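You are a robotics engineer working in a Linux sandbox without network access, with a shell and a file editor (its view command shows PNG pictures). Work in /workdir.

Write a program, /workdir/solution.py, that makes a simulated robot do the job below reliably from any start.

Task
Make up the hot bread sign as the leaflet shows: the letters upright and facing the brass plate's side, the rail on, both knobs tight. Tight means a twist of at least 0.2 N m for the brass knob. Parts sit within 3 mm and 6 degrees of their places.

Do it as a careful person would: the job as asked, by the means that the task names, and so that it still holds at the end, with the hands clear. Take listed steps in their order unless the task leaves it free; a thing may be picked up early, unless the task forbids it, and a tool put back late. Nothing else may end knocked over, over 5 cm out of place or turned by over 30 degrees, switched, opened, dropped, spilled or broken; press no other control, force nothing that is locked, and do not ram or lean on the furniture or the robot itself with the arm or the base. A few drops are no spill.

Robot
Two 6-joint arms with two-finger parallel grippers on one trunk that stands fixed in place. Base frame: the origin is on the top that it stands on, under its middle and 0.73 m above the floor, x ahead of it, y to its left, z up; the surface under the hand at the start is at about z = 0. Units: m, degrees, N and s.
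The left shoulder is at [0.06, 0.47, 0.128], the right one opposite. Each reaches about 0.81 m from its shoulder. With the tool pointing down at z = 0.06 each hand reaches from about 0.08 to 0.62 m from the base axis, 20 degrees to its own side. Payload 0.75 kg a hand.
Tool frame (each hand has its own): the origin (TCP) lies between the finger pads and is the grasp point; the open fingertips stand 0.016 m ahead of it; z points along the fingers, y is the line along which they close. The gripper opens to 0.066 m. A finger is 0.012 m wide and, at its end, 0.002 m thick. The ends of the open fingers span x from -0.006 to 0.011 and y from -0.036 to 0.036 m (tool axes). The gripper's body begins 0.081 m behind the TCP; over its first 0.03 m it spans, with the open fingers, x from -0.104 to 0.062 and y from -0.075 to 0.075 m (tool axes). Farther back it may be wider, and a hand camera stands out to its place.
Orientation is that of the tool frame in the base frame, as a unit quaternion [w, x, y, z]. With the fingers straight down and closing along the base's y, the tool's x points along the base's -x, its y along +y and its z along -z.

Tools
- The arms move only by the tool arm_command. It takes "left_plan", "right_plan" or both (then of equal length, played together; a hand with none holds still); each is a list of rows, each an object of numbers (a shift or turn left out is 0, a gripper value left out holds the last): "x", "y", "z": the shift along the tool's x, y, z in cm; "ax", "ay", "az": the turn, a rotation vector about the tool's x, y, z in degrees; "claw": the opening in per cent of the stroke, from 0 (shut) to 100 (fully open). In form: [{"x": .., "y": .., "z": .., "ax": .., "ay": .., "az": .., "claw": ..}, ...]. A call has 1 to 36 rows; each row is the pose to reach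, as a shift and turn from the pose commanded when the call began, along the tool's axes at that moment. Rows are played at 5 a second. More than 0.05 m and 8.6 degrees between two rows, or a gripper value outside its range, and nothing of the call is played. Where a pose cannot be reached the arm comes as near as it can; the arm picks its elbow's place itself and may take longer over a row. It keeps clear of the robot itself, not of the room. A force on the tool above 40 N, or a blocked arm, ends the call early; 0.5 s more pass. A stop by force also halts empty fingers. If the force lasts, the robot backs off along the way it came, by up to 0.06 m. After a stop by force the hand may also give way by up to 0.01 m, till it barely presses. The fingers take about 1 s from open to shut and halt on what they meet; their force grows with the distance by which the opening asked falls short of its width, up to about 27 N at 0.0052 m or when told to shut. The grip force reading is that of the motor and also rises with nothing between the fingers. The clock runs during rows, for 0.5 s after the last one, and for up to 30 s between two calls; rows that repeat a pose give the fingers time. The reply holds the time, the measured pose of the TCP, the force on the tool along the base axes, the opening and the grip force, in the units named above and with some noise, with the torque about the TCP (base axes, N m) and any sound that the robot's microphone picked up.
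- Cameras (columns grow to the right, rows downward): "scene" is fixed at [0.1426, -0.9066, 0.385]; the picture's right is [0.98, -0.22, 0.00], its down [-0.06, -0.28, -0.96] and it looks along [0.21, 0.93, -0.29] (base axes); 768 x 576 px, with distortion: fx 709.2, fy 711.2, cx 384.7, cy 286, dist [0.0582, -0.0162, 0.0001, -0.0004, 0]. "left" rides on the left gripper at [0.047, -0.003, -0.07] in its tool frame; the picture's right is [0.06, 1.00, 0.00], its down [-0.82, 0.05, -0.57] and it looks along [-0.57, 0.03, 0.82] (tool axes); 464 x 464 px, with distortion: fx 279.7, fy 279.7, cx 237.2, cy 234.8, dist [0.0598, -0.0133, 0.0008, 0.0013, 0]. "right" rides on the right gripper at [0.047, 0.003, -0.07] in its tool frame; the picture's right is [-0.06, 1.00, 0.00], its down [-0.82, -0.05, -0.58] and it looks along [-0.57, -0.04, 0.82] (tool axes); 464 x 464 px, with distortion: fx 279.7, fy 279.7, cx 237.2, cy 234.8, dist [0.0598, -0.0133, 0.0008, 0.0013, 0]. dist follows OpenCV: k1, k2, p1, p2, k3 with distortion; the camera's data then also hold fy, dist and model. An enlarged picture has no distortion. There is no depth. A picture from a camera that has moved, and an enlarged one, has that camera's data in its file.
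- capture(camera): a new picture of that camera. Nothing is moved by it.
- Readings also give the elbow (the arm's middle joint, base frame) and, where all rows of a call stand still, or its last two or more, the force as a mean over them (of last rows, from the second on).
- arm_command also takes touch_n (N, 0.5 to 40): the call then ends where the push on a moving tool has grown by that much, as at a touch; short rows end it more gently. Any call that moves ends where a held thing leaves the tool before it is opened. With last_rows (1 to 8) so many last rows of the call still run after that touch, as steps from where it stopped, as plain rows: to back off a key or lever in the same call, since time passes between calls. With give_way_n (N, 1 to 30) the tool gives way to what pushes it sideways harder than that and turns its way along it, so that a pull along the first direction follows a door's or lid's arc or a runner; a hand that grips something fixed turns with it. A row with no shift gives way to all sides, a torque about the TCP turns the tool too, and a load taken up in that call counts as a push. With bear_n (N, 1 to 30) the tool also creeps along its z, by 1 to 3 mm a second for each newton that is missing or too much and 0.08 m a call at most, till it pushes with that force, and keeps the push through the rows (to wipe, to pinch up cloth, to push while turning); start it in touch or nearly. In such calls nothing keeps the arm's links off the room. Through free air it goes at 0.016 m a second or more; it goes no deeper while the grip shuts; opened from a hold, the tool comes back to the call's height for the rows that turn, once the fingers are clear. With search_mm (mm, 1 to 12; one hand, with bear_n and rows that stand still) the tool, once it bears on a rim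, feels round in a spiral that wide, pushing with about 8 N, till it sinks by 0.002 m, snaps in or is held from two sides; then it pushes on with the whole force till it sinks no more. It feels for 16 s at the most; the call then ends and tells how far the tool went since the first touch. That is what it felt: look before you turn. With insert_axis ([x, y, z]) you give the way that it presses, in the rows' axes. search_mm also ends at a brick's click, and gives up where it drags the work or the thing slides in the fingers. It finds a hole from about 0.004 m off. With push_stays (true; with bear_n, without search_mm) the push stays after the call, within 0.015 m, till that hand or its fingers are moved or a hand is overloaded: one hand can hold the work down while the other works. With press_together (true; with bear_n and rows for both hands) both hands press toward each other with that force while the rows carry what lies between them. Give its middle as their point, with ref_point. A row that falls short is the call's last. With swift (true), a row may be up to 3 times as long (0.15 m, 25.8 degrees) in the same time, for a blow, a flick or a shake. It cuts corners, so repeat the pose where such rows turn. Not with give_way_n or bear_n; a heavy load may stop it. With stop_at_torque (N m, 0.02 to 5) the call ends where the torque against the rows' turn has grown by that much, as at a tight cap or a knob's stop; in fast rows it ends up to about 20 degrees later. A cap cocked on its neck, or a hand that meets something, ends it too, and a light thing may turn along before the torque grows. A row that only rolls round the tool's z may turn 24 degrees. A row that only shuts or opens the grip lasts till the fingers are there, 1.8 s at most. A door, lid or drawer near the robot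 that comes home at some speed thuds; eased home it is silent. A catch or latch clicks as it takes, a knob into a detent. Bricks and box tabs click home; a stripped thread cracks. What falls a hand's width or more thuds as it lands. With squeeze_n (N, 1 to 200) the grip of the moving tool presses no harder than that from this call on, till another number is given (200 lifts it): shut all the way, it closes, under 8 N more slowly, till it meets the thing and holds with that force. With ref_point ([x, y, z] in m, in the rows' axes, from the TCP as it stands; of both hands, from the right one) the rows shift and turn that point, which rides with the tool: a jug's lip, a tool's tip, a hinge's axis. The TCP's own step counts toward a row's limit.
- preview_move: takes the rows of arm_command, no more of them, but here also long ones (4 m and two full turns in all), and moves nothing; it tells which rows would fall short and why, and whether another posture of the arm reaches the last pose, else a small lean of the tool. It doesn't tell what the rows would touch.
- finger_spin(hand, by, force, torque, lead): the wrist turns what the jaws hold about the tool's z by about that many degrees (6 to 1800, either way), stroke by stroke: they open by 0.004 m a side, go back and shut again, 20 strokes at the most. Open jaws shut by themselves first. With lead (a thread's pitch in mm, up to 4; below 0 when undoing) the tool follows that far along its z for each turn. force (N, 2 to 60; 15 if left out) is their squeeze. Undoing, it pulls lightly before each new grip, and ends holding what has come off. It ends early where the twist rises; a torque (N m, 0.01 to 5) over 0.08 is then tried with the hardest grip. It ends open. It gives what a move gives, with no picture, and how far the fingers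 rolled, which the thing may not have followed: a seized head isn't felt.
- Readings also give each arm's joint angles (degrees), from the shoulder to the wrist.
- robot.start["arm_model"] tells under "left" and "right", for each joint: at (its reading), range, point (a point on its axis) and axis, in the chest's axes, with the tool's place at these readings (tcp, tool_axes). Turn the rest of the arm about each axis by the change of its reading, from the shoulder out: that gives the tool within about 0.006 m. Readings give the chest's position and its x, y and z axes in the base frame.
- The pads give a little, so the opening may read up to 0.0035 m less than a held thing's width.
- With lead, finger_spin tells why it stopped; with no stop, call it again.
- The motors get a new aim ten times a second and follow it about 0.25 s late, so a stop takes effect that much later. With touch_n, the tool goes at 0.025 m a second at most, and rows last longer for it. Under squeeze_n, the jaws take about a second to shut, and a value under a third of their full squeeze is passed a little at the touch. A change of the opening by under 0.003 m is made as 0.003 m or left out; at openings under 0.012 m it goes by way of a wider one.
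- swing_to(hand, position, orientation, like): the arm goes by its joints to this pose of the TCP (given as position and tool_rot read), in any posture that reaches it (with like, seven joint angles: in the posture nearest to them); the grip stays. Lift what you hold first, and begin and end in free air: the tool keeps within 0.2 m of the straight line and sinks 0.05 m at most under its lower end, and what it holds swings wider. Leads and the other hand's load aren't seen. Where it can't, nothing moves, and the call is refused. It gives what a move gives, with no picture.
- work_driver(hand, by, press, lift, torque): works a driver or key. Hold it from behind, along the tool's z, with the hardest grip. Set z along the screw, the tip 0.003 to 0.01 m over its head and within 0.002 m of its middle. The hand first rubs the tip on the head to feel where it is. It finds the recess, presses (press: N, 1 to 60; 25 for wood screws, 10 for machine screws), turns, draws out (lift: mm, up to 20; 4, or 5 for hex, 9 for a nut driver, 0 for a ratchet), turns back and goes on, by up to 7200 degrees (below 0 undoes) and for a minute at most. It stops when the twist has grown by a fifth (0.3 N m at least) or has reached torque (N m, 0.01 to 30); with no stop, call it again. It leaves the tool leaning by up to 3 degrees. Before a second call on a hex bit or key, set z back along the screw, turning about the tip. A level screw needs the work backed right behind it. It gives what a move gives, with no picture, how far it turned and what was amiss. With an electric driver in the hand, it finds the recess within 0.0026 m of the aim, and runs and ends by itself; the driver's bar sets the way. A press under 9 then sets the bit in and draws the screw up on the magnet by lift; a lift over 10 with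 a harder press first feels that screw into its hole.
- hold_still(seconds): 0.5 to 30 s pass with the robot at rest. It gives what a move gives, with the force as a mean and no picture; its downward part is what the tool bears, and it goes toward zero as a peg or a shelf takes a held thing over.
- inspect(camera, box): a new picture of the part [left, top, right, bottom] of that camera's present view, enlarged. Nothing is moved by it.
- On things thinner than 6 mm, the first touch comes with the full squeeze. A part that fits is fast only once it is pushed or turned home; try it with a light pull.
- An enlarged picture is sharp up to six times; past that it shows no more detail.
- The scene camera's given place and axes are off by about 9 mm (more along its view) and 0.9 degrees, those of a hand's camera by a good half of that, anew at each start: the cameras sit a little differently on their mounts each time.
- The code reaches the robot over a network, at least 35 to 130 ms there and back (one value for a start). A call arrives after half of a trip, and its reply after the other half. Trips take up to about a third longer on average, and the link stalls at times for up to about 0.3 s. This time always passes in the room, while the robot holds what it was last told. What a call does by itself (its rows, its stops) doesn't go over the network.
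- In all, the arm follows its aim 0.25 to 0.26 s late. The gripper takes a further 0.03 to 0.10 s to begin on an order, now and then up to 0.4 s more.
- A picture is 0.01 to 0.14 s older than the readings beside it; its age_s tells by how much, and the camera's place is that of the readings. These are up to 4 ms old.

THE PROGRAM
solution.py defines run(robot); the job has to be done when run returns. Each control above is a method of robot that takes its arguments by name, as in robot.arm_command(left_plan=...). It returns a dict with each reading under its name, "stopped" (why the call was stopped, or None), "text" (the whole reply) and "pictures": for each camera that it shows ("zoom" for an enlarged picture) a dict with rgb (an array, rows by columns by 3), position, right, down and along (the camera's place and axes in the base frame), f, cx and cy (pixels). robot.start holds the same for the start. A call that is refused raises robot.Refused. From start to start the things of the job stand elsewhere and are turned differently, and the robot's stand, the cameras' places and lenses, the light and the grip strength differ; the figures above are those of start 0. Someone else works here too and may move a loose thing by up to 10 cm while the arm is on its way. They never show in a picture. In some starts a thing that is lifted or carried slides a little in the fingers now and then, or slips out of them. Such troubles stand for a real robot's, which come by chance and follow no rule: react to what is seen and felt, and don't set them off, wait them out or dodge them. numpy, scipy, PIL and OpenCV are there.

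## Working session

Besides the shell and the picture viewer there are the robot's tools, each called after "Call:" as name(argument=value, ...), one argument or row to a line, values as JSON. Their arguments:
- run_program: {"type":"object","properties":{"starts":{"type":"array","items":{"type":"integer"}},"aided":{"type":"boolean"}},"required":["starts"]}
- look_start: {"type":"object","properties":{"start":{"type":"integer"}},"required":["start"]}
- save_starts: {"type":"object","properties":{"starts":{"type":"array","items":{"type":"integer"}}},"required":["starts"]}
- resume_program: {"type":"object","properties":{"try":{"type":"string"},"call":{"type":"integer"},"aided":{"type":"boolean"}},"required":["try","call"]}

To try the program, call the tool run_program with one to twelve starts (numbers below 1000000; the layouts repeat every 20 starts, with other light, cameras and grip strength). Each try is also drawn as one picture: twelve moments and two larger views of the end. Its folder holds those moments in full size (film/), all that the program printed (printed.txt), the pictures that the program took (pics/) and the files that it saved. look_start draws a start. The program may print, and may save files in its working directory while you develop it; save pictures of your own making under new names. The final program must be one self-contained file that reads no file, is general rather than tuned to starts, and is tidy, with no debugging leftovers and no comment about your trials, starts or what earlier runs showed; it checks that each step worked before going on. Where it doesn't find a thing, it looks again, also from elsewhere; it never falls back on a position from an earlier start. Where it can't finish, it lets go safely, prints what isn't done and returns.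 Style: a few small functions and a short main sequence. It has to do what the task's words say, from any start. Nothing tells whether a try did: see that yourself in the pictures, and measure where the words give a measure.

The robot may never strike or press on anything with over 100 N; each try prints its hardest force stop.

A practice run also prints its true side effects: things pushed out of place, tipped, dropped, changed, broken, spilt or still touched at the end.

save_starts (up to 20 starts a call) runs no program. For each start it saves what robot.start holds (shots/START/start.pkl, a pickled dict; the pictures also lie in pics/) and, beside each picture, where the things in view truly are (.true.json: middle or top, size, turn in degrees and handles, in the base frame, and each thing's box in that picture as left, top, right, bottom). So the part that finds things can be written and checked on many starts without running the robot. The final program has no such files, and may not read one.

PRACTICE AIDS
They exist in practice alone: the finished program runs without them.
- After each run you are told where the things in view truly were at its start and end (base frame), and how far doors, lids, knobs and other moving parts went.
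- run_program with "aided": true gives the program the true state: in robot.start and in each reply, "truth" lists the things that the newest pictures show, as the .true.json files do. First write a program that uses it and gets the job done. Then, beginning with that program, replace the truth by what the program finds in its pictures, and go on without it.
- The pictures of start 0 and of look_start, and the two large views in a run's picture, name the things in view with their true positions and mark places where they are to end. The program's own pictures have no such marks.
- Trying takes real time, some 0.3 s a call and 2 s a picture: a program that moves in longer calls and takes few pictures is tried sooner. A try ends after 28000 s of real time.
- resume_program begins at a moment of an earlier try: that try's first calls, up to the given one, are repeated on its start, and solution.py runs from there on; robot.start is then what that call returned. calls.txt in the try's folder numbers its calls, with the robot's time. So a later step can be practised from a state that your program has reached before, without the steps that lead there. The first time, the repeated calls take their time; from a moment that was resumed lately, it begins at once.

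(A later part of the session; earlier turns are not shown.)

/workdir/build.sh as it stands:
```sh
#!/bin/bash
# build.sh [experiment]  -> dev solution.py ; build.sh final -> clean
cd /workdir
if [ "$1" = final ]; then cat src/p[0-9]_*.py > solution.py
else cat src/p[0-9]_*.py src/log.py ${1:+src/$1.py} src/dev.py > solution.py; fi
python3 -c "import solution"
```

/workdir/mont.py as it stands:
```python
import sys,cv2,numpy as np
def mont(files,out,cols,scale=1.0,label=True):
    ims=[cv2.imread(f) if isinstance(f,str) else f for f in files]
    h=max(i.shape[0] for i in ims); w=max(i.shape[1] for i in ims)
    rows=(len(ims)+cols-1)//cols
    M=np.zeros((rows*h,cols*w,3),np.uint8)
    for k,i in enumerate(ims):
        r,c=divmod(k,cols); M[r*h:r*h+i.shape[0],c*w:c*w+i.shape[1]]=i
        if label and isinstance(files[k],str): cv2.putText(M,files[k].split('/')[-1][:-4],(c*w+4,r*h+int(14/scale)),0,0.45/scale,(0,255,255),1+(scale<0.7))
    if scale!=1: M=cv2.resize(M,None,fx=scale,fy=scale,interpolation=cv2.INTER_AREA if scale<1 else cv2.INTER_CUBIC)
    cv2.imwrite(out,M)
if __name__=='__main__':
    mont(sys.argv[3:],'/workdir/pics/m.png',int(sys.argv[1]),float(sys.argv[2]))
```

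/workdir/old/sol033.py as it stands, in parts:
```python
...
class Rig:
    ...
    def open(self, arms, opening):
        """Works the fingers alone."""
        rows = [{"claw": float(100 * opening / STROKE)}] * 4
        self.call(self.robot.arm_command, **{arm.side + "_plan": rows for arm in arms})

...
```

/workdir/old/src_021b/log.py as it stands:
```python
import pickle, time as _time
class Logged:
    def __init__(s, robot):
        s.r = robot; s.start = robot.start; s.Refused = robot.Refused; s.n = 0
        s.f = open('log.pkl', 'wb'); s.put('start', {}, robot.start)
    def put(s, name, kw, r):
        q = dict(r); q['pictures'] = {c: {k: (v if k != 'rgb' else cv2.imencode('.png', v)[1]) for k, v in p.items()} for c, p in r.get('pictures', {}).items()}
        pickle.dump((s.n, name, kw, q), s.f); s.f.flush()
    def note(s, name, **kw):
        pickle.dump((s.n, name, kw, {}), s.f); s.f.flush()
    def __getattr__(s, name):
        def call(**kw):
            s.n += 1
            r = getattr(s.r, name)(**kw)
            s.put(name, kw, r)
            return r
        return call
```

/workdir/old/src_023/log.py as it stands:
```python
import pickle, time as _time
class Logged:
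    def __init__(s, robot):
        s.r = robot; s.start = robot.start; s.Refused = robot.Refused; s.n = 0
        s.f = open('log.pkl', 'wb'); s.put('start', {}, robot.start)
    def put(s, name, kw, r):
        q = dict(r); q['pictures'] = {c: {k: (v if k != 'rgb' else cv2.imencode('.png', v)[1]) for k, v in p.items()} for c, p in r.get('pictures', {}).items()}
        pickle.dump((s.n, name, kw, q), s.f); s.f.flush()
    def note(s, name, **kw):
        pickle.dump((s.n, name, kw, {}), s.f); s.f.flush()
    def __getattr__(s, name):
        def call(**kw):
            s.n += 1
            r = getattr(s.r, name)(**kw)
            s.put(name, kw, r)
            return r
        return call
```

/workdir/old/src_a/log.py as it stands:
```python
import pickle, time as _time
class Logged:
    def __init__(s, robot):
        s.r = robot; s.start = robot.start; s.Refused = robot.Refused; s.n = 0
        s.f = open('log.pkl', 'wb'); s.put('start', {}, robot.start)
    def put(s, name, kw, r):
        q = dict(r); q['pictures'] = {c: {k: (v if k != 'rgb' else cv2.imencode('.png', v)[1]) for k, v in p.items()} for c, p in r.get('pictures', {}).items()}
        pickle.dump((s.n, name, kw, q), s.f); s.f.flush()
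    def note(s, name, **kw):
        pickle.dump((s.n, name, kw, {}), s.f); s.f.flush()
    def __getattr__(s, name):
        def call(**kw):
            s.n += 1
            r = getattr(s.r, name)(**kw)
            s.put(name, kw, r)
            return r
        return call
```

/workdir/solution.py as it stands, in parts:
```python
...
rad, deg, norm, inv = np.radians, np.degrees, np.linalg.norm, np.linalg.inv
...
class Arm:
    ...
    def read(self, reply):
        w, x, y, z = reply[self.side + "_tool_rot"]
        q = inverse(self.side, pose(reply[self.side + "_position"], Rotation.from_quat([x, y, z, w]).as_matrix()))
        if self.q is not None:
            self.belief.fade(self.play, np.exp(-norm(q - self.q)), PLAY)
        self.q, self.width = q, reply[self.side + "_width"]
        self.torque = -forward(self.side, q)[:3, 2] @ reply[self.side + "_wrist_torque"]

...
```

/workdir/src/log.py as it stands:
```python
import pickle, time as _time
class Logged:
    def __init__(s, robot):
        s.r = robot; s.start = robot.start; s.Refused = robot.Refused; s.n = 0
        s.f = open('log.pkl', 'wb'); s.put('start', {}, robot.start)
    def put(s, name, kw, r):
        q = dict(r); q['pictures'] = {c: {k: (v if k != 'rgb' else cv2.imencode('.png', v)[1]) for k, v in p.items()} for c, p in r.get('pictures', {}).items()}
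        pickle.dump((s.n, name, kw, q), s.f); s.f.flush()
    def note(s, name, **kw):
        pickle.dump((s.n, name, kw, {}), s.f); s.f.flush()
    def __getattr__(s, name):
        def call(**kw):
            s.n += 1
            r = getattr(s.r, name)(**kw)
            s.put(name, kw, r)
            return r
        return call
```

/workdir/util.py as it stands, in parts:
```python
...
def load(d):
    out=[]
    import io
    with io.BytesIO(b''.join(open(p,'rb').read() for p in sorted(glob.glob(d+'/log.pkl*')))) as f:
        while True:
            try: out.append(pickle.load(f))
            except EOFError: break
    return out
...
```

View /workdir/pics/m.png

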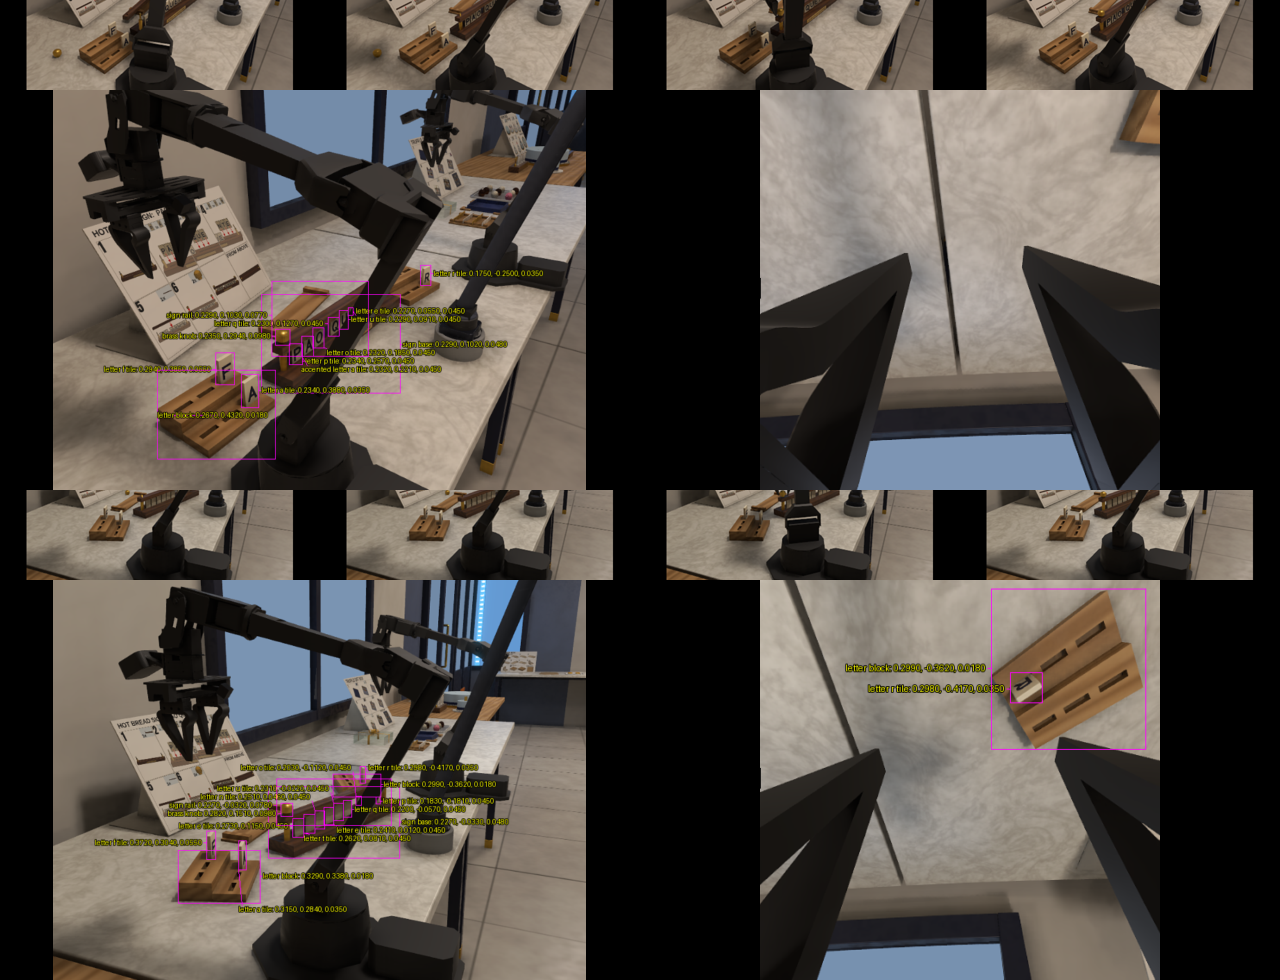

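```bash
cd /workdir && ./build.sh final && cp solution.py old/final052.py && wc -l solution.py && awk 'length>120' solution.py | wc -l; (python3 -m pyflakes solution.py 2>&1 || true) | head; grep -n "open(\|pickle\|truth\|DEV\|imwrite\|sleep\|print(" solution.py; grep -n "#" solution.py | grep -v -- "-----"; python3 - <<'E'
import ast,re
s=open('solution.py').read(); t=ast.parse(s)
names=[n.name for n in ast.walk(t) if isinstance(n,(ast.FunctionDef,ast.ClassDef))]+[x.id for n in t.body if isinstance(n,ast.Assign) for tt in n.targets for x in ast.walk(tt) if isinstance(x,ast.Name)]
print('unused',[n for n in set(names) if len(re.findall(r'\b'+n+r'\b',s))<2])
print(sorted(((n.end_lineno-n.lineno+1,n.name) for n in ast.walk(t) if isinstance(n,ast.FunctionDef)),reverse=True)[:6])
E
```

```text
1807 solution.py
0
python3.13: No module named pyflakes
1752:            print("Setback:", trouble)
1806:        print(f"Not done: {', '.join(to_do)} ({trouble}).")
208:# Two ways in which the colour may change outward across an edge, each as weights of red, green and blue.
286:# Each part has x along its length, its front toward -y and its underside at z = 0.
292:# The letters as lines of x, z pairs.
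311:# Between the fingers a tile's top lies in shade, and the line where that begins shows how the tile is tipped.
363:# The share of the edge samples in view that lie on an edge, their count, how far the correction x has moved
364:# them and how sure it is.
818:    # Off the middle, a fingertip cannot wedge between the strokes of the raised letter.
953:            for tile in self.tiles_in(part):  # The rim of a slot shows only while the slot is empty.
1309:    if T[2, 2] > np.cos(rad(10)) and T[2, 3] < 0.004:  # It stands on the table, so it stands straight.
1480:    if isinstance(part, Knob):  # which may lie right under an arm's shoulder
1577:TIGHT = 0.245  # N m, with the wrist's own friction
1641:    if isinstance(part, Tile):  # Seen edge on, it would look much the same upright and on its side.
1805:    except Exception as trouble:  # Whatever has gone wrong, the hands must be freed.
unused ['run']
[(42, 'insert'), (25, 'fit'), (25, 'fasten'), (23, 'look'), (19, 'sees'), (19, 'search')]
```

Call:
run_program(
  starts=[505,507,508,509,511,513,514,515,517,518,2026,31410],
)

```text
start 505: the program ran to its end; ended at 1230 s after 998 calls; force stops 0; side effects: none; picture: runs/052_start505/film.png
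truly, at the start (base frame, m): sign base middle [0.302, -0.02, 0.048], turned -88.0 degrees; letter e tile middle [0.307, 0.395, 0.035], turned -87.0 degrees; letter q tile middle [0.309, 0.349, 0.035], turned -87.0 degrees; letter t tile middle [0.367, 0.398, 0.055], turned -87.0 degrees; letter n tile middle [0.369, 0.352, 0.055], turned -87.0 degrees; letter u tile middle [0.326, -0.305, 0.035], turned -88.0 degrees; letter p tile middle [0.327, -0.351, 0.035], turned -88.0 degrees; letter o tile middle [0.386, -0.302, 0.055], turned -88.0 degrees; letter e tile middle [0.387, -0.348, 0.055], turned -88.0 degrees; accented letter a tile middle [0.389, -0.394, 0.055], turned -88.0 degrees; sign rail middle [0.403, 0.016, 0.026], turned -95.0 degrees; brass knob middle [0.463, 0.296, 0.013], turned 24.0 degrees; brass knob middle [0.177, -0.189, 0.013], turned -74.0 degrees; letter r tile middle [0.329, -0.397, 0.035], turned -88.0 degrees; letter block middle [0.358, -0.349, 0.018], turned -88.0 degrees; letter block middle [0.34, 0.35, 0.018], turned -87.0 degrees
truly, at the end (base frame, m): sign base middle [0.301, -0.02, 0.048], turned -89.0 degrees; letter u tile middle [0.3, -0.031, 0.045], turned -89.0 degrees; letter p tile middle [0.296, 0.135, 0.045], turned -88.0 degrees; letter o tile middle [0.298, 0.063, 0.045], turned -88.0 degrees; letter e tile middle [0.301, -0.067, 0.045], turned -89.0 degrees; accented letter a tile middle [0.297, 0.099, 0.045], turned -89.0 degrees; sign rail middle [0.301, -0.02, 0.078], turned -89.0 degrees; brass knob middle [0.296, 0.172, 0.099], turned -19.0 degrees; brass knob middle [0.305, -0.212, 0.098], turned 35.0 degrees; letter r tile middle [0.33, -0.396, 0.035], turned -89.0 degrees; letter block middle [0.36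, -0.349, 0.018], turned -89.0 degrees; letter f tile middle [0.372, 0.306, 0.055], turned -87.0 degrees; letter a tile middle [0.312, 0.303, 0.035], turned -87.0 degrees; letter block middle [0.34, 0.35, 0.018], turned -87.0 degrees

start 507: the program ran to its end; ended at 1276 s after 999 calls; force stops 0; side effects: none; picture: runs/052_start507/film.png
truly, at the start (base frame, m): sign base middle [0.191, 0.095, 0.048], turned -85.0 degrees; letter e tile middle [0.223, 0.487, 0.035], turned -94.0 degrees; letter q tile middle [0.22, 0.441, 0.035], turned -94.0 degrees; letter t tile middle [0.283, 0.483, 0.055], turned -94.0 degrees; letter n tile middle [0.28, 0.437, 0.055], turned -94.0 degrees; letter u tile middle [0.199, -0.216, 0.035], turned -67.0 degrees; letter p tile middle [0.217, -0.258, 0.035], turned -67.0 degrees; letter o tile middle [0.254, -0.193, 0.055], turned -67.0 degrees; letter e tile middle [0.272, -0.235, 0.055], turned -67.0 degrees; accented letter a tile middle [0.29, -0.277, 0.055], turned -67.0 degrees; sign rail middle [0.311, 0.1, 0.026], turned -85.0 degrees; brass knob middle [0.516, 0.431, 0.013], turned 16.0 degrees; brass knob middle [0.454, -0.234, 0.013], turned 153.0 degrees; rail rest middle [0.311, 0.1, 0.009], turned -85.0 degrees; letter block middle [0.245, -0.246, 0.018], turned -67.0 degrees; letter r tile middle [0.235, -0.301, 0.035], turned -67.0 degrees
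truly, at the end (base frame, m): sign base middle [0.189, 0.096, 0.048], turned -85.0 degrees; letter e tile middle [0.203, -0.058, 0.045], turned -85.0 degrees; letter q tile middle [0.187, 0.121, 0.045], turned -85.0 degrees; letter t tile middle [0.199, -0.023, 0.045], turned -85.0 degrees; letter n tile middle [0.196, 0.013, 0.045], turned -85.0 degrees; letter u tile middle [0.19, 0.085, 0.045], turned -85.0 degrees; letter p tile middle [0.175, 0.25, 0.045], turned -85.0 degrees; letter o tile middle [0.182, 0.178, 0.045], turned -85.0 degrees; letter e tile middle [0.193, 0.049, 0.045], turned -85.0 degrees; accented letter a tile middle [0.178, 0.214, 0.045], turned -85.0 degrees; sign rail middle [0.189, 0.096, 0.077], turned -85.0 degrees; brass knob middle [0.173, 0.287, 0.098], turned -48.0 degrees; letter f tile middle [0.277, 0.391, 0.055], turned -94.0 degrees; letter a tile middle [0.217, 0.395, 0.035], turned -94.0 degrees; letter block middle [0.251, 0.439, 0.018], turned -94.0 degrees; letter r tile middle [0.235, -0.3, 0.035], turned -67.0 degrees

start 508: the program ran to its end; ended at 1183 s after 941 calls; force stops 0; side effects: none; picture: runs/052_start508/film.png
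truly, at the start (base frame, m): sign base middle [0.237, 0.119, 0.048], turned -89.0 degrees; letter e tile middle [0.262, 0.52, 0.035], turned -58.0 degrees; letter q tile middle [0.286, 0.481, 0.035], turned -58.0 degrees; letter t tile middle [0.313, 0.552, 0.055], turned -58.0 degrees; letter n tile middle [0.337, 0.513, 0.055], turned -58.0 degrees; letter u tile middle [0.202, -0.217, 0.035], turned -70.0 degrees; letter p tile middle [0.218, -0.261, 0.035], turned -70.0 degrees; letter o tile middle [0.259, -0.197, 0.055], turned -70.0 degrees; letter e tile middle [0.274, -0.24, 0.055], turned -70.0 degrees; accented letter a tile middle [0.29, -0.283, 0.055], turned -70.0 degrees; sign rail middle [0.388, 0.097, 0.026], turned -78.0 degrees; brass knob middle [0.47, 0.432, 0.013], turned 132.0 degrees; brass knob middle [0.475, -0.168, 0.013], turned -105.0 degrees; letter block middle [0.247, -0.25, 0.018], turned -70.0 degrees; letter r tile middle [0.233, -0.304, 0.035], turned -70.0 degrees; rail rest middle [0.376, 0.112, 0.009], turned -97.0 degrees
truly, at the end (base frame, m): sign base middle [0.235, 0.118, 0.048], turned -89.0 degrees; letter e tile middle [0.236, -0.038, 0.045], turned -89.0 degrees; letter q tile middle [0.234, 0.143, 0.045], turned -89.0 degrees; letter t tile middle [0.236, -0.002, 0.045], turned -89.0 degrees; letter n tile middle [0.235, 0.035, 0.045], turned -89.0 degrees; letter u tile middle [0.234, 0.107, 0.045], turned -90.0 degrees; letter o tile middle [0.233, 0.2, 0.045], turned -89.0 degrees; letter e tile middle [0.235, 0.071, 0.045], turned -89.0 degrees; accented letter a tile middle [0.232, 0.237, 0.045], turned -89.0 degrees; sign rail middle [0.234, 0.118, 0.077], turned -89.0 degrees; brass knob middle [0.232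, 0.31, 0.098], turned 60.0 degrees; brass knob middle [0.237, -0.074, 0.098], turned -120.0 degrees; letter f tile middle [0.362, 0.474, 0.055], turned -58.0 degrees; letter a tile middle [0.311, 0.443, 0.035], turned -58.0 degrees; letter block middle [0.312, 0.498, 0.018], turned -58.0 degrees; letter r tile middle [0.233, -0.303, 0.035], turned -70.0 degrees

start 509: the program ran to its end; ended at 1145 s after 931 calls; force stops 0; side effects: none; picture: runs/052_start509/film.png
truly, at the start (base frame, m): sign base middle [0.202, -0.068, 0.048], turned -92.0 degrees; letter e tile middle [0.34, 0.402, 0.035], turned -118.0 degrees; letter q tile middle [0.318, 0.361, 0.035], turned -118.0 degrees; letter t tile middle [0.392, 0.373, 0.055], turned -118.0 degrees; letter n tile middle [0.371, 0.333, 0.055], turned -118.0 degrees; letter u tile middle [0.361, -0.306, 0.035], turned -85.0 degrees; letter p tile middle [0.365, -0.352, 0.035], turned -85.0 degrees; letter o tile middle [0.421, -0.301, 0.055], turned -85.0 degrees; letter e tile middle [0.424, -0.347, 0.055], turned -85.0 degrees; accented letter a tile middle [0.428, -0.393, 0.055], turned -85.0 degrees; sign rail middle [0.376, 0.029, 0.026], turned -67.0 degrees; brass knob middle [0.107, 0.297, 0.013], turned 139.0 degrees; brass knob middle [0.4, -0.209, 0.013], turned -95.0 degrees; letter block middle [0.345, 0.347, 0.018], turned -118.0 degrees; letter f tile middle [0.349, 0.292, 0.055], turned -118.0 degrees; letter a tile middle [0.296, 0.321, 0.035], turned -118.0 degrees
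truly, at the end (base frame, m): sign base middle [0.2, -0.067, 0.048], turned -91.0 degrees; letter e tile middle [0.196, -0.222, 0.045], turned -91.0 degrees; letter q tile middle [0.2, -0.042, 0.045], turned -91.0 degrees; letter t tile middle [0.196, -0.187, 0.045], turned -92.0 degrees; letter n tile middle [0.198, -0.15, 0.045], turned -91.0 degrees; letter u tile middle [0.199, -0.079, 0.045], turned -91.0 degrees; letter p tile middle [0.203, 0.087, 0.045], turned -91.0 degrees; letter o tile middle [0.202, 0.016, 0.045], turned -91.0 degrees; letter e tile middle [0.199, -0.114, 0.045], turned -91.0 degrees; accented letter a tile middle [0.203, 0.052, 0.045], turned -91.0 degrees; sign rail middle [0.2, -0.067, 0.077], turned -91.0 degrees; brass knob middle [0.205, 0.125, 0.098], turned 56.0 degrees; brass knob middle [0.195, -0.259, 0.098], turned -123.0 degrees; letter r tile middle [0.369, -0.398, 0.035], turned -85.0 degrees; letter a tile middle [0.296, 0.321, 0.035], turned -118.0 degrees; letter f tile middle [0.349, 0.292, 0.055], turned -118.0 degrees

start 511: the program ran to its end; ended at 1328 s after 1078 calls; force stops 0; side effects: none; picture: runs/052_start511/film.png
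truly, at the start (base frame, m): sign base middle [0.227, 0.121, 0.048], turned -87.0 degrees; letter e tile middle [0.215, 0.541, 0.035], turned -79.0 degrees; letter q tile middle [0.224, 0.496, 0.035], turned -79.0 degrees; letter t tile middle [0.274, 0.553, 0.055], turned -79.0 degrees; letter n tile middle [0.283, 0.507, 0.055], turned -79.0 degrees; letter u tile middle [0.194, -0.157, 0.035], turned -100.0 degrees; letter p tile middle [0.186, -0.202, 0.035], turned -100.0 degrees; letter o tile middle [0.253, -0.167, 0.055], turned -100.0 degrees; letter e tile middle [0.245, -0.212, 0.055], turned -100.0 degrees; accented letter a tile middle [0.237, -0.258, 0.055], turned -100.0 degrees; sign rail middle [0.351, 0.103, 0.026], turned 94.0 degrees; brass knob middle [0.001, 0.143, 0.013], turned -117.0 degrees; brass knob middle [0.357, -0.248, 0.013], turned 91.0 degrees; rail rest middle [0.358, 0.122, 0.009], turned -86.0 degrees; letter block middle [0.216, -0.207, 0.018], turned -100.0 degrees; leaflet middle [0.54, 0.02, 0.133], turned -96.0 degrees
truly, at the end (base frame, m): sign base middle [0.225, 0.121, 0.048], turned -87.0 degrees; letter e tile middle [0.232, -0.034, 0.045], turned -87.0 degrees; letter q tile middle [0.223, 0.145, 0.045], turned -87.0 degrees; letter t tile middle [0.23, 0.002, 0.045], turned -88.0 degrees; letter n tile middle [0.229, 0.038, 0.045], turned -87.0 degrees; letter u tile middle [0.225, 0.11, 0.045], turned -87.0 degrees; letter e tile middle [0.227, 0.074, 0.045], turned -87.0 degrees; sign rail middle [0.225, 0.121, 0.077], turned 93.0 degrees; brass knob middle [0.214, 0.313, 0.098], turned 166.0 degrees; brass knob middle [0.235, -0.071, 0.098], turned 57.0 degrees; letter f tile middle [0.292, 0.462,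 0.055], turned -79.0 degrees; letter a tile middle [0.233, 0.451, 0.035], turned -79.0 degrees; letter block middle [0.254, 0.502, 0.018], turned -79.0 degrees; letter r tile middle [0.178, -0.248, 0.035], turned -100.0 degrees; letter block middle [0.216, -0.208, 0.018], turned -100.0 degrees
Setback: the tile is no longer where it was

start 513: the program ran to its end; ended at 1444 s after 1132 calls; force stops 0; side effects: none; picture: runs/052_start513/film.png
truly, at the start (base frame, m): sign base middle [0.271, -0.029, 0.048], turned -96.0 degrees; letter e tile middle [0.243, 0.362, 0.035], turned -75.0 degrees; letter q tile middle [0.255, 0.318, 0.035], turned -75.0 degrees; letter t tile middle [0.301, 0.378, 0.055], turned -75.0 degrees; letter n tile middle [0.313, 0.334, 0.055], turned -75.0 degrees; letter u tile middle [0.254, -0.306, 0.035], turned -86.0 degrees; letter p tile middle [0.258, -0.352, 0.035], turned -86.0 degrees; letter o tile middle [0.314, -0.301, 0.055], turned -86.0 degrees; letter e tile middle [0.318, -0.347, 0.055], turned -86.0 degrees; accented letter a tile middle [0.321, -0.393, 0.055], turned -86.0 degrees; sign rail middle [0.478, -0.026, 0.026], turned -91.0 degrees; brass knob middle [0.552, 0.267, 0.013], turned -41.0 degrees; brass knob middle [0.407, -0.187, 0.013], turned -156.0 degrees; rail rest middle [0.455, 0.0, 0.009], turned -96.0 degrees; letter r tile middle [0.261, -0.397, 0.035], turned -86.0 degrees; letter block middle [0.288, -0.349, 0.018], turned -86.0 degrees
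truly, at the end (base frame, m): sign base middle [0.267, -0.029, 0.048], turned -96.0 degrees; letter t tile middle [0.255, -0.147, 0.045], turned -96.0 degrees; letter u tile middle [0.265, -0.04, 0.045], turned -95.0 degrees; letter p tile middle [0.282, 0.125, 0.045], turned -96.0 degrees; letter o tile middle [0.274, 0.053, 0.045], turned -95.0 degrees; letter e tile middle [0.262, -0.076, 0.045], turned -96.0 degrees; accented letter a tile middle [0.278, 0.09, 0.045], turned -95.0 degrees; sign rail middle [0.267, -0.029, 0.078], turned -95.0 degrees; brass knob middle [0.286, 0.162, 0.098], turned -64.0 degrees; brass knob middle [0.248, -0.22, 0.098], turned 177.0 degrees; letter r tile middle [0.262, -0.397, 0.035], turned -86.0 degrees; letter block middle [0.289, -0.349, 0.018], turned -86.0 degrees; letter f tile middle [0.326, 0.289, 0.055], turned -76.0 degrees; letter block middle [0.286, 0.327, 0.018], turned -76.0 degrees; letter a tile middle [0.268, 0.274, 0.035], turned -76.0 degrees

start 514: the program ran to its end; ended at 1375 s after 1064 calls; force stops 0; side effects: none; picture: runs/052_start514/film.png
truly, at the start (base frame, m): sign base middle [0.293, -0.024, 0.048], turned -90.0 degrees; letter e tile middle [0.256, 0.34, 0.035], turned -55.0 degrees; letter q tile middle [0.283, 0.302, 0.035], turned -55.0 degrees; letter t tile middle [0.305, 0.374, 0.055], turned -55.0 degrees; letter n tile middle [0.332, 0.337, 0.055], turned -55.0 degrees; letter u tile middle [0.226, -0.368, 0.035], turned -86.0 degrees; letter p tile middle [0.23, -0.414, 0.035], turned -86.0 degrees; letter o tile middle [0.286, -0.364, 0.055], turned -86.0 degrees; letter e tile middle [0.29, -0.41, 0.055], turned -86.0 degrees; accented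 letter a tile middle [0.293, -0.456, 0.055], turned -86.0 degrees; sign rail middle [0.509, 0.044, 0.008], turned -91.0 degrees; brass knob middle [0.573, 0.262, 0.013], turned 131.0 degrees; brass knob middle [0.365, -0.111, 0.013], turned -90.0 degrees; letter f tile middle [0.358, 0.299, 0.055], turned -55.0 degrees; letter block middle [0.26, -0.412, 0.018], turned -86.0 degrees; letter r tile middle [0.233, -0.46, 0.035], turned -86.0 degrees
truly, at the end (base frame, m): sign base middle [0.292, -0.025, 0.048], turned -90.0 degrees; letter e tile middle [0.291, -0.18, 0.045], turned -90.0 degrees; letter q tile middle [0.292, 0.0, 0.045], turned -90.0 degrees; letter t tile middle [0.291, -0.143, 0.045], turned -90.0 degrees; letter n tile middle [0.291, -0.108, 0.045], turned -90.0 degrees; letter u tile middle [0.291, -0.035, 0.045], turned -90.0 degrees; letter p tile middle [0.292, 0.131, 0.045], turned -90.0 degrees; letter o tile middle [0.292, 0.059, 0.045], turned -90.0 degrees; letter e tile middle [0.291, -0.071, 0.045], turned -90.0 degrees; accented letter a tile middle [0.292, 0.095, 0.045], turned -90.0 degrees; sign rail middle [0.292, -0.025, 0.078], turned 90.0 degrees; brass knob middle [0.292, 0.167, 0.098], turned -147.0 degrees; brass knob middle [0.291, -0.217, 0.098], turned 169.0 degrees; letter r tile middle [0.234, -0.46, 0.035], turned -86.0 degrees; letter block middle [0.261, -0.412, 0.018], turned -86.0 degrees; letter f tile middle [0.358, 0.299, 0.055], turned -55.0 degrees

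start 515: the program ran to its end; ended at 1395 s after 1141 calls; force stops 0; side effects: none; picture: runs/052_start515/film.png
truly, at the start (base frame, m): sign base middle [0.256, -0.005, 0.048], turned -94.0 degrees; letter e tile middle [0.202, 0.439, 0.035], turned -105.0 degrees; letter q tile middle [0.19, 0.395, 0.035], turned -105.0 degrees; letter t tile middle [0.26, 0.423, 0.055], turned -105.0 degrees; letter n tile middle [0.247, 0.379, 0.055], turned -105.0 degrees; letter u tile middle [0.194, -0.322, 0.035], turned -68.0 degrees; letter p tile middle [0.211, -0.364, 0.035], turned -68.0 degrees; letter o tile middle [0.25, -0.3, 0.055], turned -68.0 degrees; letter e tile middle [0.267, -0.342, 0.055], turned -68.0 degrees; accented letter a tile middle [0.284, -0.385, 0.055], turned -68.0 degrees; sign rail middle [0.405, -0.036, 0.026], turned -90.0 degrees; brass knob middle [0.547, 0.297, 0.013], turned -4.0 degrees; brass knob middle [0.47, -0.346, 0.013], turned -41.0 degrees; letter block middle [0.24, -0.353, 0.018], turned -68.0 degrees; letter r tile middle [0.228, -0.407, 0.035], turned -68.0 degrees; letter block middle [0.219, 0.387, 0.018], turned -105.0 degrees
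truly, at the end (base frame, m): sign base middle [0.254, -0.004, 0.048], turned -94.0 degrees; letter e tile middle [0.242, -0.159, 0.045], turned -94.0 degrees; letter q tile middle [0.256, 0.02, 0.045], turned -94.0 degrees; letter t tile middle [0.245, -0.123, 0.045], turned -95.0 degrees; letter n tile middle [0.248, -0.087, 0.045], turned -94.0 degrees; letter u tile middle [0.253, -0.015, 0.045], turned -94.0 degrees; letter p tile middle [0.266, 0.15, 0.045], turned -95.0 degrees; letter o tile middle [0.26, 0.079, 0.045], turned -94.0 degrees; letter e tile middle [0.25, -0.051, 0.045], turned -94.0 degrees; accented letter a tile middle [0.263, 0.114, 0.045], turned -94.0 degrees; sign rail middle [0.255, -0.004, 0.077], turned -94.0 degrees; brass knob middle [0.269, 0.187, 0.098], turned 41.0 degrees; brass knob middle [0.24, -0.196, 0.098], turned 4.0 degrees; letter r tile middle [0.228, -0.407, 0.035], turned -69.0 degrees; letter f tile middle [0.236, 0.334, 0.055], turned -105.0 degrees; letter block middle [0.22, 0.386, 0.018], turned -105.0 degrees
Setback: the tile is no longer where it was
Setback: the base is no longer where it was

start 517: the program ran to its end; ended at 1226 s after 1007 calls; force stops 0; side effects: none; picture: runs/052_start517/film.png
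truly, at the start (base frame, m): sign base middle [0.203, 0.032, 0.048], turned -83.0 degrees; letter e tile middle [0.212, 0.414, 0.035], turned -105.0 degrees; letter q tile middle [0.201, 0.37, 0.035], turned -105.0 degrees; letter t tile middle [0.27, 0.399, 0.055], turned -105.0 degrees; letter n tile middle [0.259, 0.355, 0.055], turned -105.0 degrees; letter u tile middle [0.146, -0.256, 0.035], turned -78.0 degrees; letter p tile middle [0.156, -0.301, 0.035], turned -78.0 degrees; letter o tile middle [0.205, -0.243, 0.055], turned -78.0 degrees; letter e tile middle [0.215, -0.288, 0.055], turned -78.0 degrees; accented letter a tile middle [0.224, -0.333, 0.055], turned -78.0 degrees; sign rail middle [0.34, 0.044, 0.008], turned 86.0 degrees; brass knob middle [0.513, 0.404, 0.013], turned 160.0 degrees; brass knob middle [0.522, -0.35, 0.013], turned -44.0 degrees; rail rest middle [0.392, 0.076, 0.009], turned -94.0 degrees; leaflet middle [0.585, 0.078, 0.133], turned -79.0 degrees; letter block middle [0.186, -0.295, 0.018], turned -78.0 degrees
truly, at the end (base frame, m): sign base middle [0.201, 0.03, 0.048], turned -84.0 degrees; letter e tile middle [0.218, -0.124, 0.045], turned -84.0 degrees; letter q tile middle [0.197, 0.055, 0.045], turned -84.0 degrees; letter t tile middle [0.213, -0.088, 0.045], turned -83.0 degrees; letter n tile middle [0.21, -0.052, 0.045], turned -83.0 degrees; letter u tile middle [0.202, 0.019, 0.045], turned -84.0 degrees; letter p tile middle [0.183, 0.184, 0.045], turned -84.0 degrees; letter o tile middle [0.191, 0.113, 0.045], turned -84.0 degrees; letter e tile middle [0.206, -0.017, 0.045], turned -84.0 degrees; accented letter a tile middle [0.187, 0.148, 0.045], turned -83.0 degrees; sign rail middle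 [0.201, 0.03, 0.078], turned 97.0 degrees; brass knob middle [0.179, 0.221, 0.098], turned 92.0 degrees; brass knob middle [0.222, -0.16, 0.098], turned -18.0 degrees; letter f tile middle [0.248, 0.31, 0.055], turned -105.0 degrees; letter block middle [0.231, 0.362, 0.018], turned -105.0 degrees; letter a tile middle [0.19, 0.325, 0.035], turned -105.0 degrees

start 518: the program ran to its end; ended at 1197 s after 990 calls; force stops 0; side effects: none; picture: runs/052_start518/film.png
truly, at the start (base frame, m): sign base middle [0.273, -0.004, 0.048], turned -85.0 degrees; letter e tile middle [0.295, 0.387, 0.035], turned -72.0 degrees; letter q tile middle [0.309, 0.344, 0.035], turned -72.0 degrees; letter t tile middle [0.352, 0.406, 0.055], turned -72.0 degrees; letter n tile middle [0.366, 0.362, 0.055], turned -72.0 degrees; letter u tile middle [0.337, -0.298, 0.035], turned -124.0 degrees; letter p tile middle [0.311, -0.336, 0.035], turned -124.0 degrees; letter o tile middle [0.386, -0.331, 0.055], turned -124.0 degrees; letter e tile middle [0.361, -0.369, 0.055], turned -124.0 degrees; accented letter a tile middle [0.335, -0.408, 0.055], turned -124.0 degrees; sign rail middle [0.158, -0.037, 0.008], turned -91.0 degrees; brass knob middle [0.538, 0.304, 0.013], turned 4.0 degrees; brass knob middle [0.394, -0.18, 0.013], turned -7.0 degrees; rail rest middle [0.38, 0.02, 0.009], turned -90.0 degrees; leaflet middle [0.596, 0.037, 0.133], turned -86.0 degrees; letter a tile middle [0.324, 0.3, 0.035], turned -72.0 degrees
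truly, at the end (base frame, m): sign base middle [0.271, -0.004, 0.048], turned -86.0 degrees; letter e tile middle [0.282, -0.159, 0.045], turned -86.0 degrees; letter q tile middle [0.268, 0.021, 0.045], turned -86.0 degrees; letter t tile middle [0.28, -0.122, 0.045], turned -86.0 degrees; letter n tile middle [0.277, -0.087, 0.045], turned -86.0 degrees; letter u tile middle [0.271, -0.015, 0.045], turned -85.0 degrees; letter p tile middle [0.259, 0.15, 0.045], turned -86.0 degrees; letter o tile middle [0.265, 0.079, 0.045], turned -86.0 degrees; letter e tile middle [0.274, -0.051, 0.045], turned -86.0 degrees; accented letter a tile middle [0.262, 0.114, 0.045], turned -85.0 degrees; sign rail middle [0.271, -0.005, 0.078], turned -86.0 degrees; brass knob middle [0.257, 0.187, 0.099], turned 65.0 degrees; brass knob middle [0.285, -0.196, 0.098], turned 10.0 degrees; letter r tile middle [0.286, -0.375, 0.035], turned -124.0 degrees; letter f tile middle [0.381, 0.319, 0.055], turned -72.0 degrees; letter block middle [0.339, 0.353, 0.018], turned -72.0 degrees

start 2026: the program ran to its end; ended at 1426 s after 1077 calls; force stops 0; side effects: none; picture: runs/052_start2026/film.png
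truly, at the start (base frame, m): sign base middle [0.331, -0.004, 0.048], turned -91.0 degrees; letter e tile middle [0.213, 0.376, 0.035], turned -74.0 degrees; letter q tile middle [0.226, 0.332, 0.035], turned -74.0 degrees; letter t tile middle [0.271, 0.393, 0.055], turned -74.0 degrees; letter n tile middle [0.284, 0.349, 0.055], turned -74.0 degrees; letter u tile middle [0.22, -0.342, 0.035], turned -104.0 degrees; letter p tile middle [0.209, -0.387, 0.035], turned -104.0 degrees; letter o tile middle [0.278, -0.357, 0.055], turned -104.0 degrees; letter e tile middle [0.267, -0.402, 0.055], turned -104.0 degrees; accented letter a tile middle [0.256, -0.446, 0.055], turned -104.0 degrees; sign rail middle [0.429, -0.025, 0.026], turned -87.0 degrees; brass knob middle [0.143, -0.003, 0.013], turned -7.0 degrees; brass knob middle [0.45, -0.362, 0.013], turned -107.0 degrees; letter block middle [0.238, -0.394, 0.018], turned -104.0 degrees; letter r tile middle [0.198, -0.432, 0.035], turned -104.0 degrees; letter f tile middle [0.297, 0.304, 0.055], turned -74.0 degrees
truly, at the end (base frame, m): sign base middle [0.328, -0.005, 0.048], turned -91.0 degrees; letter e tile middle [0.326, -0.159, 0.045], turned -91.0 degrees; letter q tile middle [0.328, 0.02, 0.045], turned -91.0 degrees; letter t tile middle [0.326, -0.124, 0.045], turned -91.0 degrees; letter n tile middle [0.326, -0.087, 0.045], turned -91.0 degrees; letter u tile middle [0.327, -0.015, 0.045], turned -91.0 degrees; letter p tile middle [0.329, 0.151, 0.045], turned -91.0 degrees; letter o tile middle [0.328, 0.078, 0.045], turned -91.0 degrees; letter e tile middle [0.327, -0.051, 0.045], turned -90.0 degrees; accented letter a tile middle [0.328, 0.114, 0.045], turned -90.0 degrees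; sign rail middle [0.328, -0.004, 0.077], turned -91.0 degrees; brass knob middle [0.329, 0.187, 0.098], turned -81.0 degrees; brass knob middle [0.326, -0.196, 0.098], turned 71.0 degrees; letter r tile middle [0.198, -0.431, 0.035], turned -104.0 degrees; letter block middle [0.239, -0.394, 0.018], turned -104.0 degrees; letter f tile middle [0.297, 0.305, 0.055], turned -74.0 degrees
Setback: the knob is no longer where it was

start 31410: the program ran to its end; ended at 1291 s after 1030 calls; force stops 0; side effects: none; picture: runs/052_start31410/film.png
truly, at the start (base frame, m): sign base middle [0.21, 0.089, 0.048], turned 85.0 degrees; letter e tile middle [0.231, 0.483, 0.035], turned -106.0 degrees; letter q tile middle [0.219, 0.439, 0.035], turned -106.0 degrees; letter t tile middle [0.289, 0.467, 0.055], turned -106.0 degrees; letter n tile middle [0.277, 0.423, 0.055], turned -106.0 degrees; letter u tile middle [0.107, -0.211, 0.035], turned -103.0 degrees; letter p tile middle [0.097, -0.256, 0.035], turned -103.0 degrees; letter o tile middle [0.165, -0.225, 0.055], turned -103.0 degrees; letter e tile middle [0.155, -0.27, 0.055], turned -103.0 degrees; accented letter a tile middle [0.145, -0.315, 0.055], turned -103.0 degrees; sign rail middle [0.415, 0.058, 0.013], turned -95.0 degrees; brass knob middle [0.369, 0.38, 0.013], turned -139.0 degrees; brass knob middle [0.253, -0.33, 0.013], turned 149.0 degrees; letter block middle [0.126, -0.263, 0.018], turned -103.0 degrees; letter r tile middle [0.086, -0.301, 0.035], turned -103.0 degrees; letter block middle [0.248, 0.43, 0.018], turned -106.0 degrees
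truly, at the end (base frame, m): sign base middle [0.208, 0.09, 0.048], turned 86.0 degrees; letter e tile middle [0.211, 0.136, 0.045], turned 86.0 degrees; letter q tile middle [0.207, 0.064, 0.045], turned 86.0 degrees; letter t tile middle [0.217, 0.208, 0.045], turned 85.0 degrees; letter n tile middle [0.214, 0.172, 0.045], turned 86.0 degrees; letter u tile middle [0.209, 0.1, 0.045], turned 86.0 degrees; letter o tile middle [0.202, 0.007, 0.045], turned 86.0 degrees; letter e tile middle [0.219, 0.244, 0.045], turned 86.0 degrees; sign rail middle [0.208, 0.09, 0.077], turned -94.0 degrees; brass knob middle [0.221, 0.281, 0.098], turned 79.0 degrees; brass knob middle [0.194, -0.102, 0.098], turned 105.0 degrees; letter f tile middle [0.264, 0.378, 0.055], turned -106.0 degrees; letter a tile middle [0.206, 0.394, 0.035], turned -106.0 degrees; letter block middle [0.248, 0.431, 0.018], turned -106.0 degrees; letter r tile middle [0.086, -0.301, 0.035], turned -103.0 degrees; letter block middle [0.126, -0.263, 0.018], turned -103.0 degrees
```

```bash
cd /workdir && cmp solution.py old/final052.py && cmp solution.py runs/052_start505/solution.py; cat > hid3.py <<'E'
import sys,glob,json,cv2,numpy as np
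from mont import mont
B=[('505',(.301,-.02,-89),.12),('505',(.301,-.02,-89),-.025),('508',(.235,.118,-89),-.155),('511',(.225,.121,-87),-.12),('513',(.267,-.029,-96),.12),('513',(.267,-.029,-96),-.025),('31410',(.208,.09,86),-.14)]
out=[]; num=lambda f:int(f.split('/')[-1].split('_')[0])
for s,(x,y,a),u in B:
    ax=np.array([np.cos(np.radians(a)),np.sin(np.radians(a)),0]); back=np.array([-ax[1],ax[0],0]); p=np.array([x,y,.045])+u*ax
    best={}
    for f in sorted(glob.glob(f'runs/052_start{s}/pics/*t.json'),key=num):
        c=json.load(open(f)); d=p-np.array(c['position']); z=d@c['along']
        if z>.1 and abs(d@c['right'])/z<.62 and -.75<d@c['down']/z<.35 and abs(d@back)>.09 and np.linalg.norm(d)<.4: best[d@back>0]=f
    f=max(best.values(),key=num) if s=='31410' else best[True]
    im=cv2.imread(f[:-5]+'.png'); im=(255*(im/255)**.7).astype(np.uint8); cv2.putText(im,s+' '+f.split('/')[-1][:-5],(4,455),0,.7,(0,255,255),2); out.append(im)
f=sorted(glob.glob('runs/052_start507/pics/*right.png'),key=num)[-1]
im=cv2.imread(f); cv2.putText(im,'507 '+f.split('/')[-1],(4,455),0,.7,(0,255,255),2); out.append(im)
mont(out,'pics/m.png',4,.9)
E
python3 hid3.py; for s in runs/052_*; do echo $s $(cat $s/printed.txt | tr '\n' '|' | cut -c1-200); done; head -3 runs/052_start511/calls.txt | cut -c1-200; grep -il "thud\|left the tool\|crack" runs/052_*/calls.txt
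```

```text
runs/052_start2026 Setback: the knob is no longer where it was|
runs/052_start31410
runs/052_start505
runs/052_start507
runs/052_start508
runs/052_start509
runs/052_start511 Setback: the tile is no longer where it was|
runs/052_start513
runs/052_start514
runs/052_start515 Setback: the tile is no longer where it was|Setback: the base is no longer where it was|
runs/052_start517
runs/052_start518
1 1.8 s swing_to
2 3.7 s swing_to
3 8.9 s arm_command
```

View /workdir/pics/m.png

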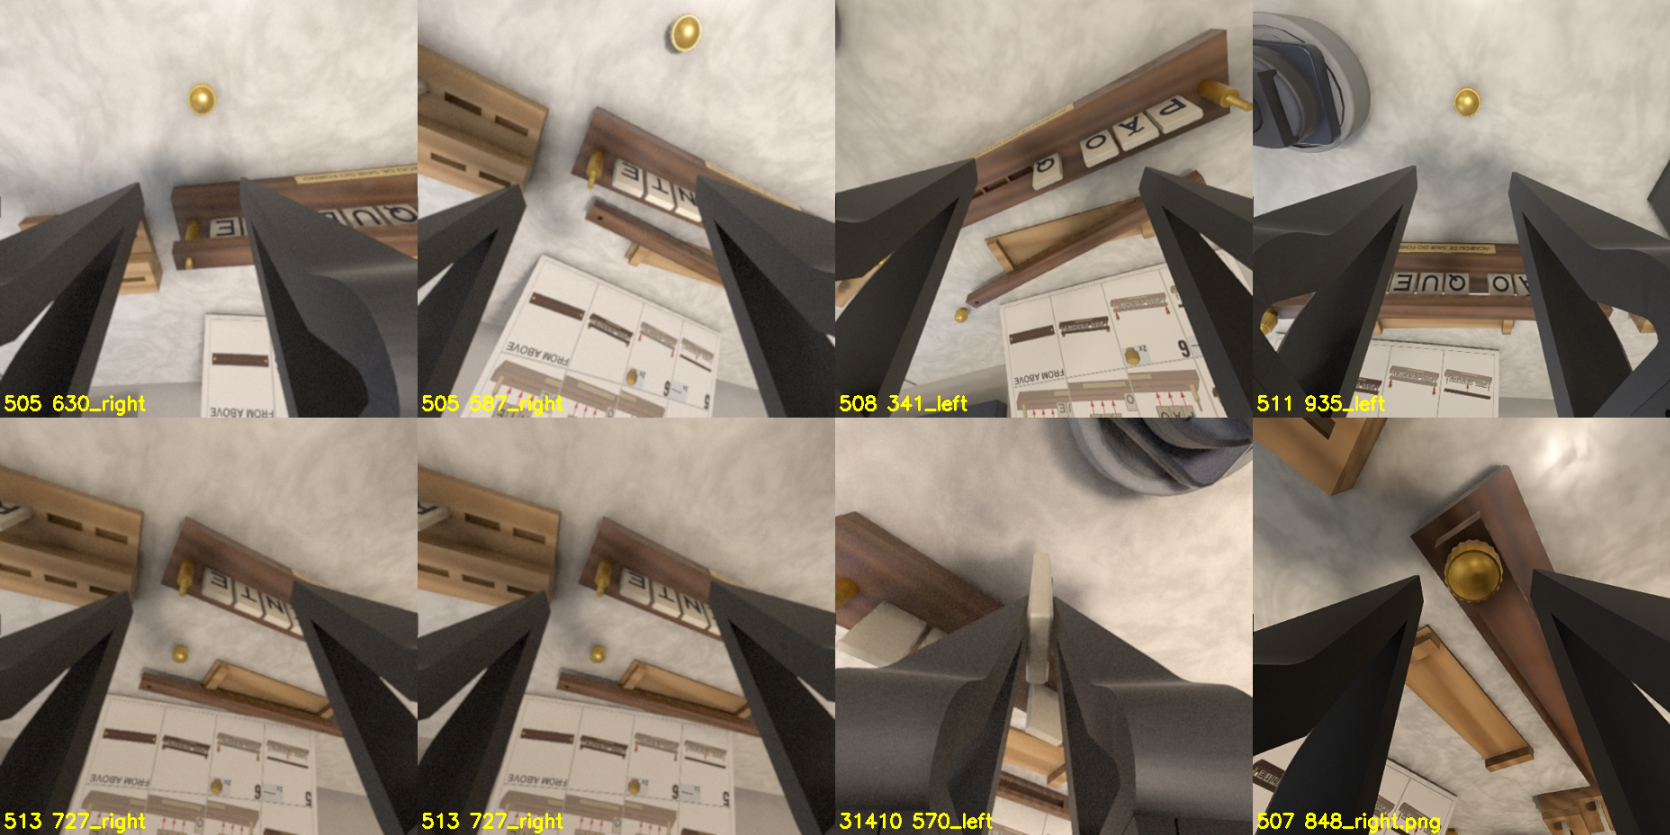

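```bash
cd /workdir && cat > hid4.py <<'E'
import sys,glob,json,cv2,numpy as np
from mont import mont
B=[('511',(.225,.121,-87),-.083),('513',(.267,-.029,-96),.011),('31410',(.208,.09,86),-.119),('31410',(.208,.09,86),-.083)]
out=[]; num=lambda f:int(f.split('/')[-1].split('_')[0])
def add(s,f):
    im=cv2.resize(cv2.imread(f),(464,464)); im=(255*(im/255)**.7).astype(np.uint8); cv2.putText(im,s+' '+f.split('/')[-1][:-4],(4,455),0,.8,(0,255,255),2); out.append(im)
for s,(x,y,a),u in B:
    ax=np.array([np.cos(np.radians(a)),np.sin(np.radians(a)),0]); p=np.array([x,y,.045])+u*ax
    C=[]
    for f in sorted(glob.glob(f'runs/052_start{s}/pics/*t.json'),key=num):
        c=json.load(open(f)); d=p-np.array(c['position']); r=np.linalg.norm(d)
        if num(f)>130 and abs(c['position'][2]-.29)<.025 and d@c['along']/r>.82 and .1<np.linalg.norm(d[:2])<.23 and abs(d@c['right'])<.04: C.append(f)
    add(s,C[-1][:-5]+'.png')
for d in sorted(glob.glob('runs/052_*')):
    Z=sorted(glob.glob(d+'/pics/*zoom*.png'),key=num); print(d,[num(f) for f in Z])
    for f in [f for f in Z if num(f)>200][::3]: add(d[14:],f)
mont(out,'pics/m.png',4,.75)
E
python3 hid4.py
```

```text
runs/052_start2026 [15, 113, 120, 127, 729, 733, 737]
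runs/052_start31410 [15, 20, 103, 110, 117]
runs/052_start505 [18, 111, 115, 122]
runs/052_start507 [15, 20, 116, 123, 130]
runs/052_start508 [15, 20, 105, 109, 116]
runs/052_start509 [18, 23, 110, 117, 124]
runs/052_start511 [15, 20, 123, 130, 137, 387, 393, 397, 402, 406, 410, 414]
runs/052_start513 [18, 23, 247, 254, 260]
runs/052_start514 [18, 117, 122, 129]
runs/052_start515 [15, 101, 108, 115, 339, 345, 349, 354, 358]
runs/052_start517 [15, 20, 116, 123, 130]
runs/052_start518 [18, 104, 111, 118]
```

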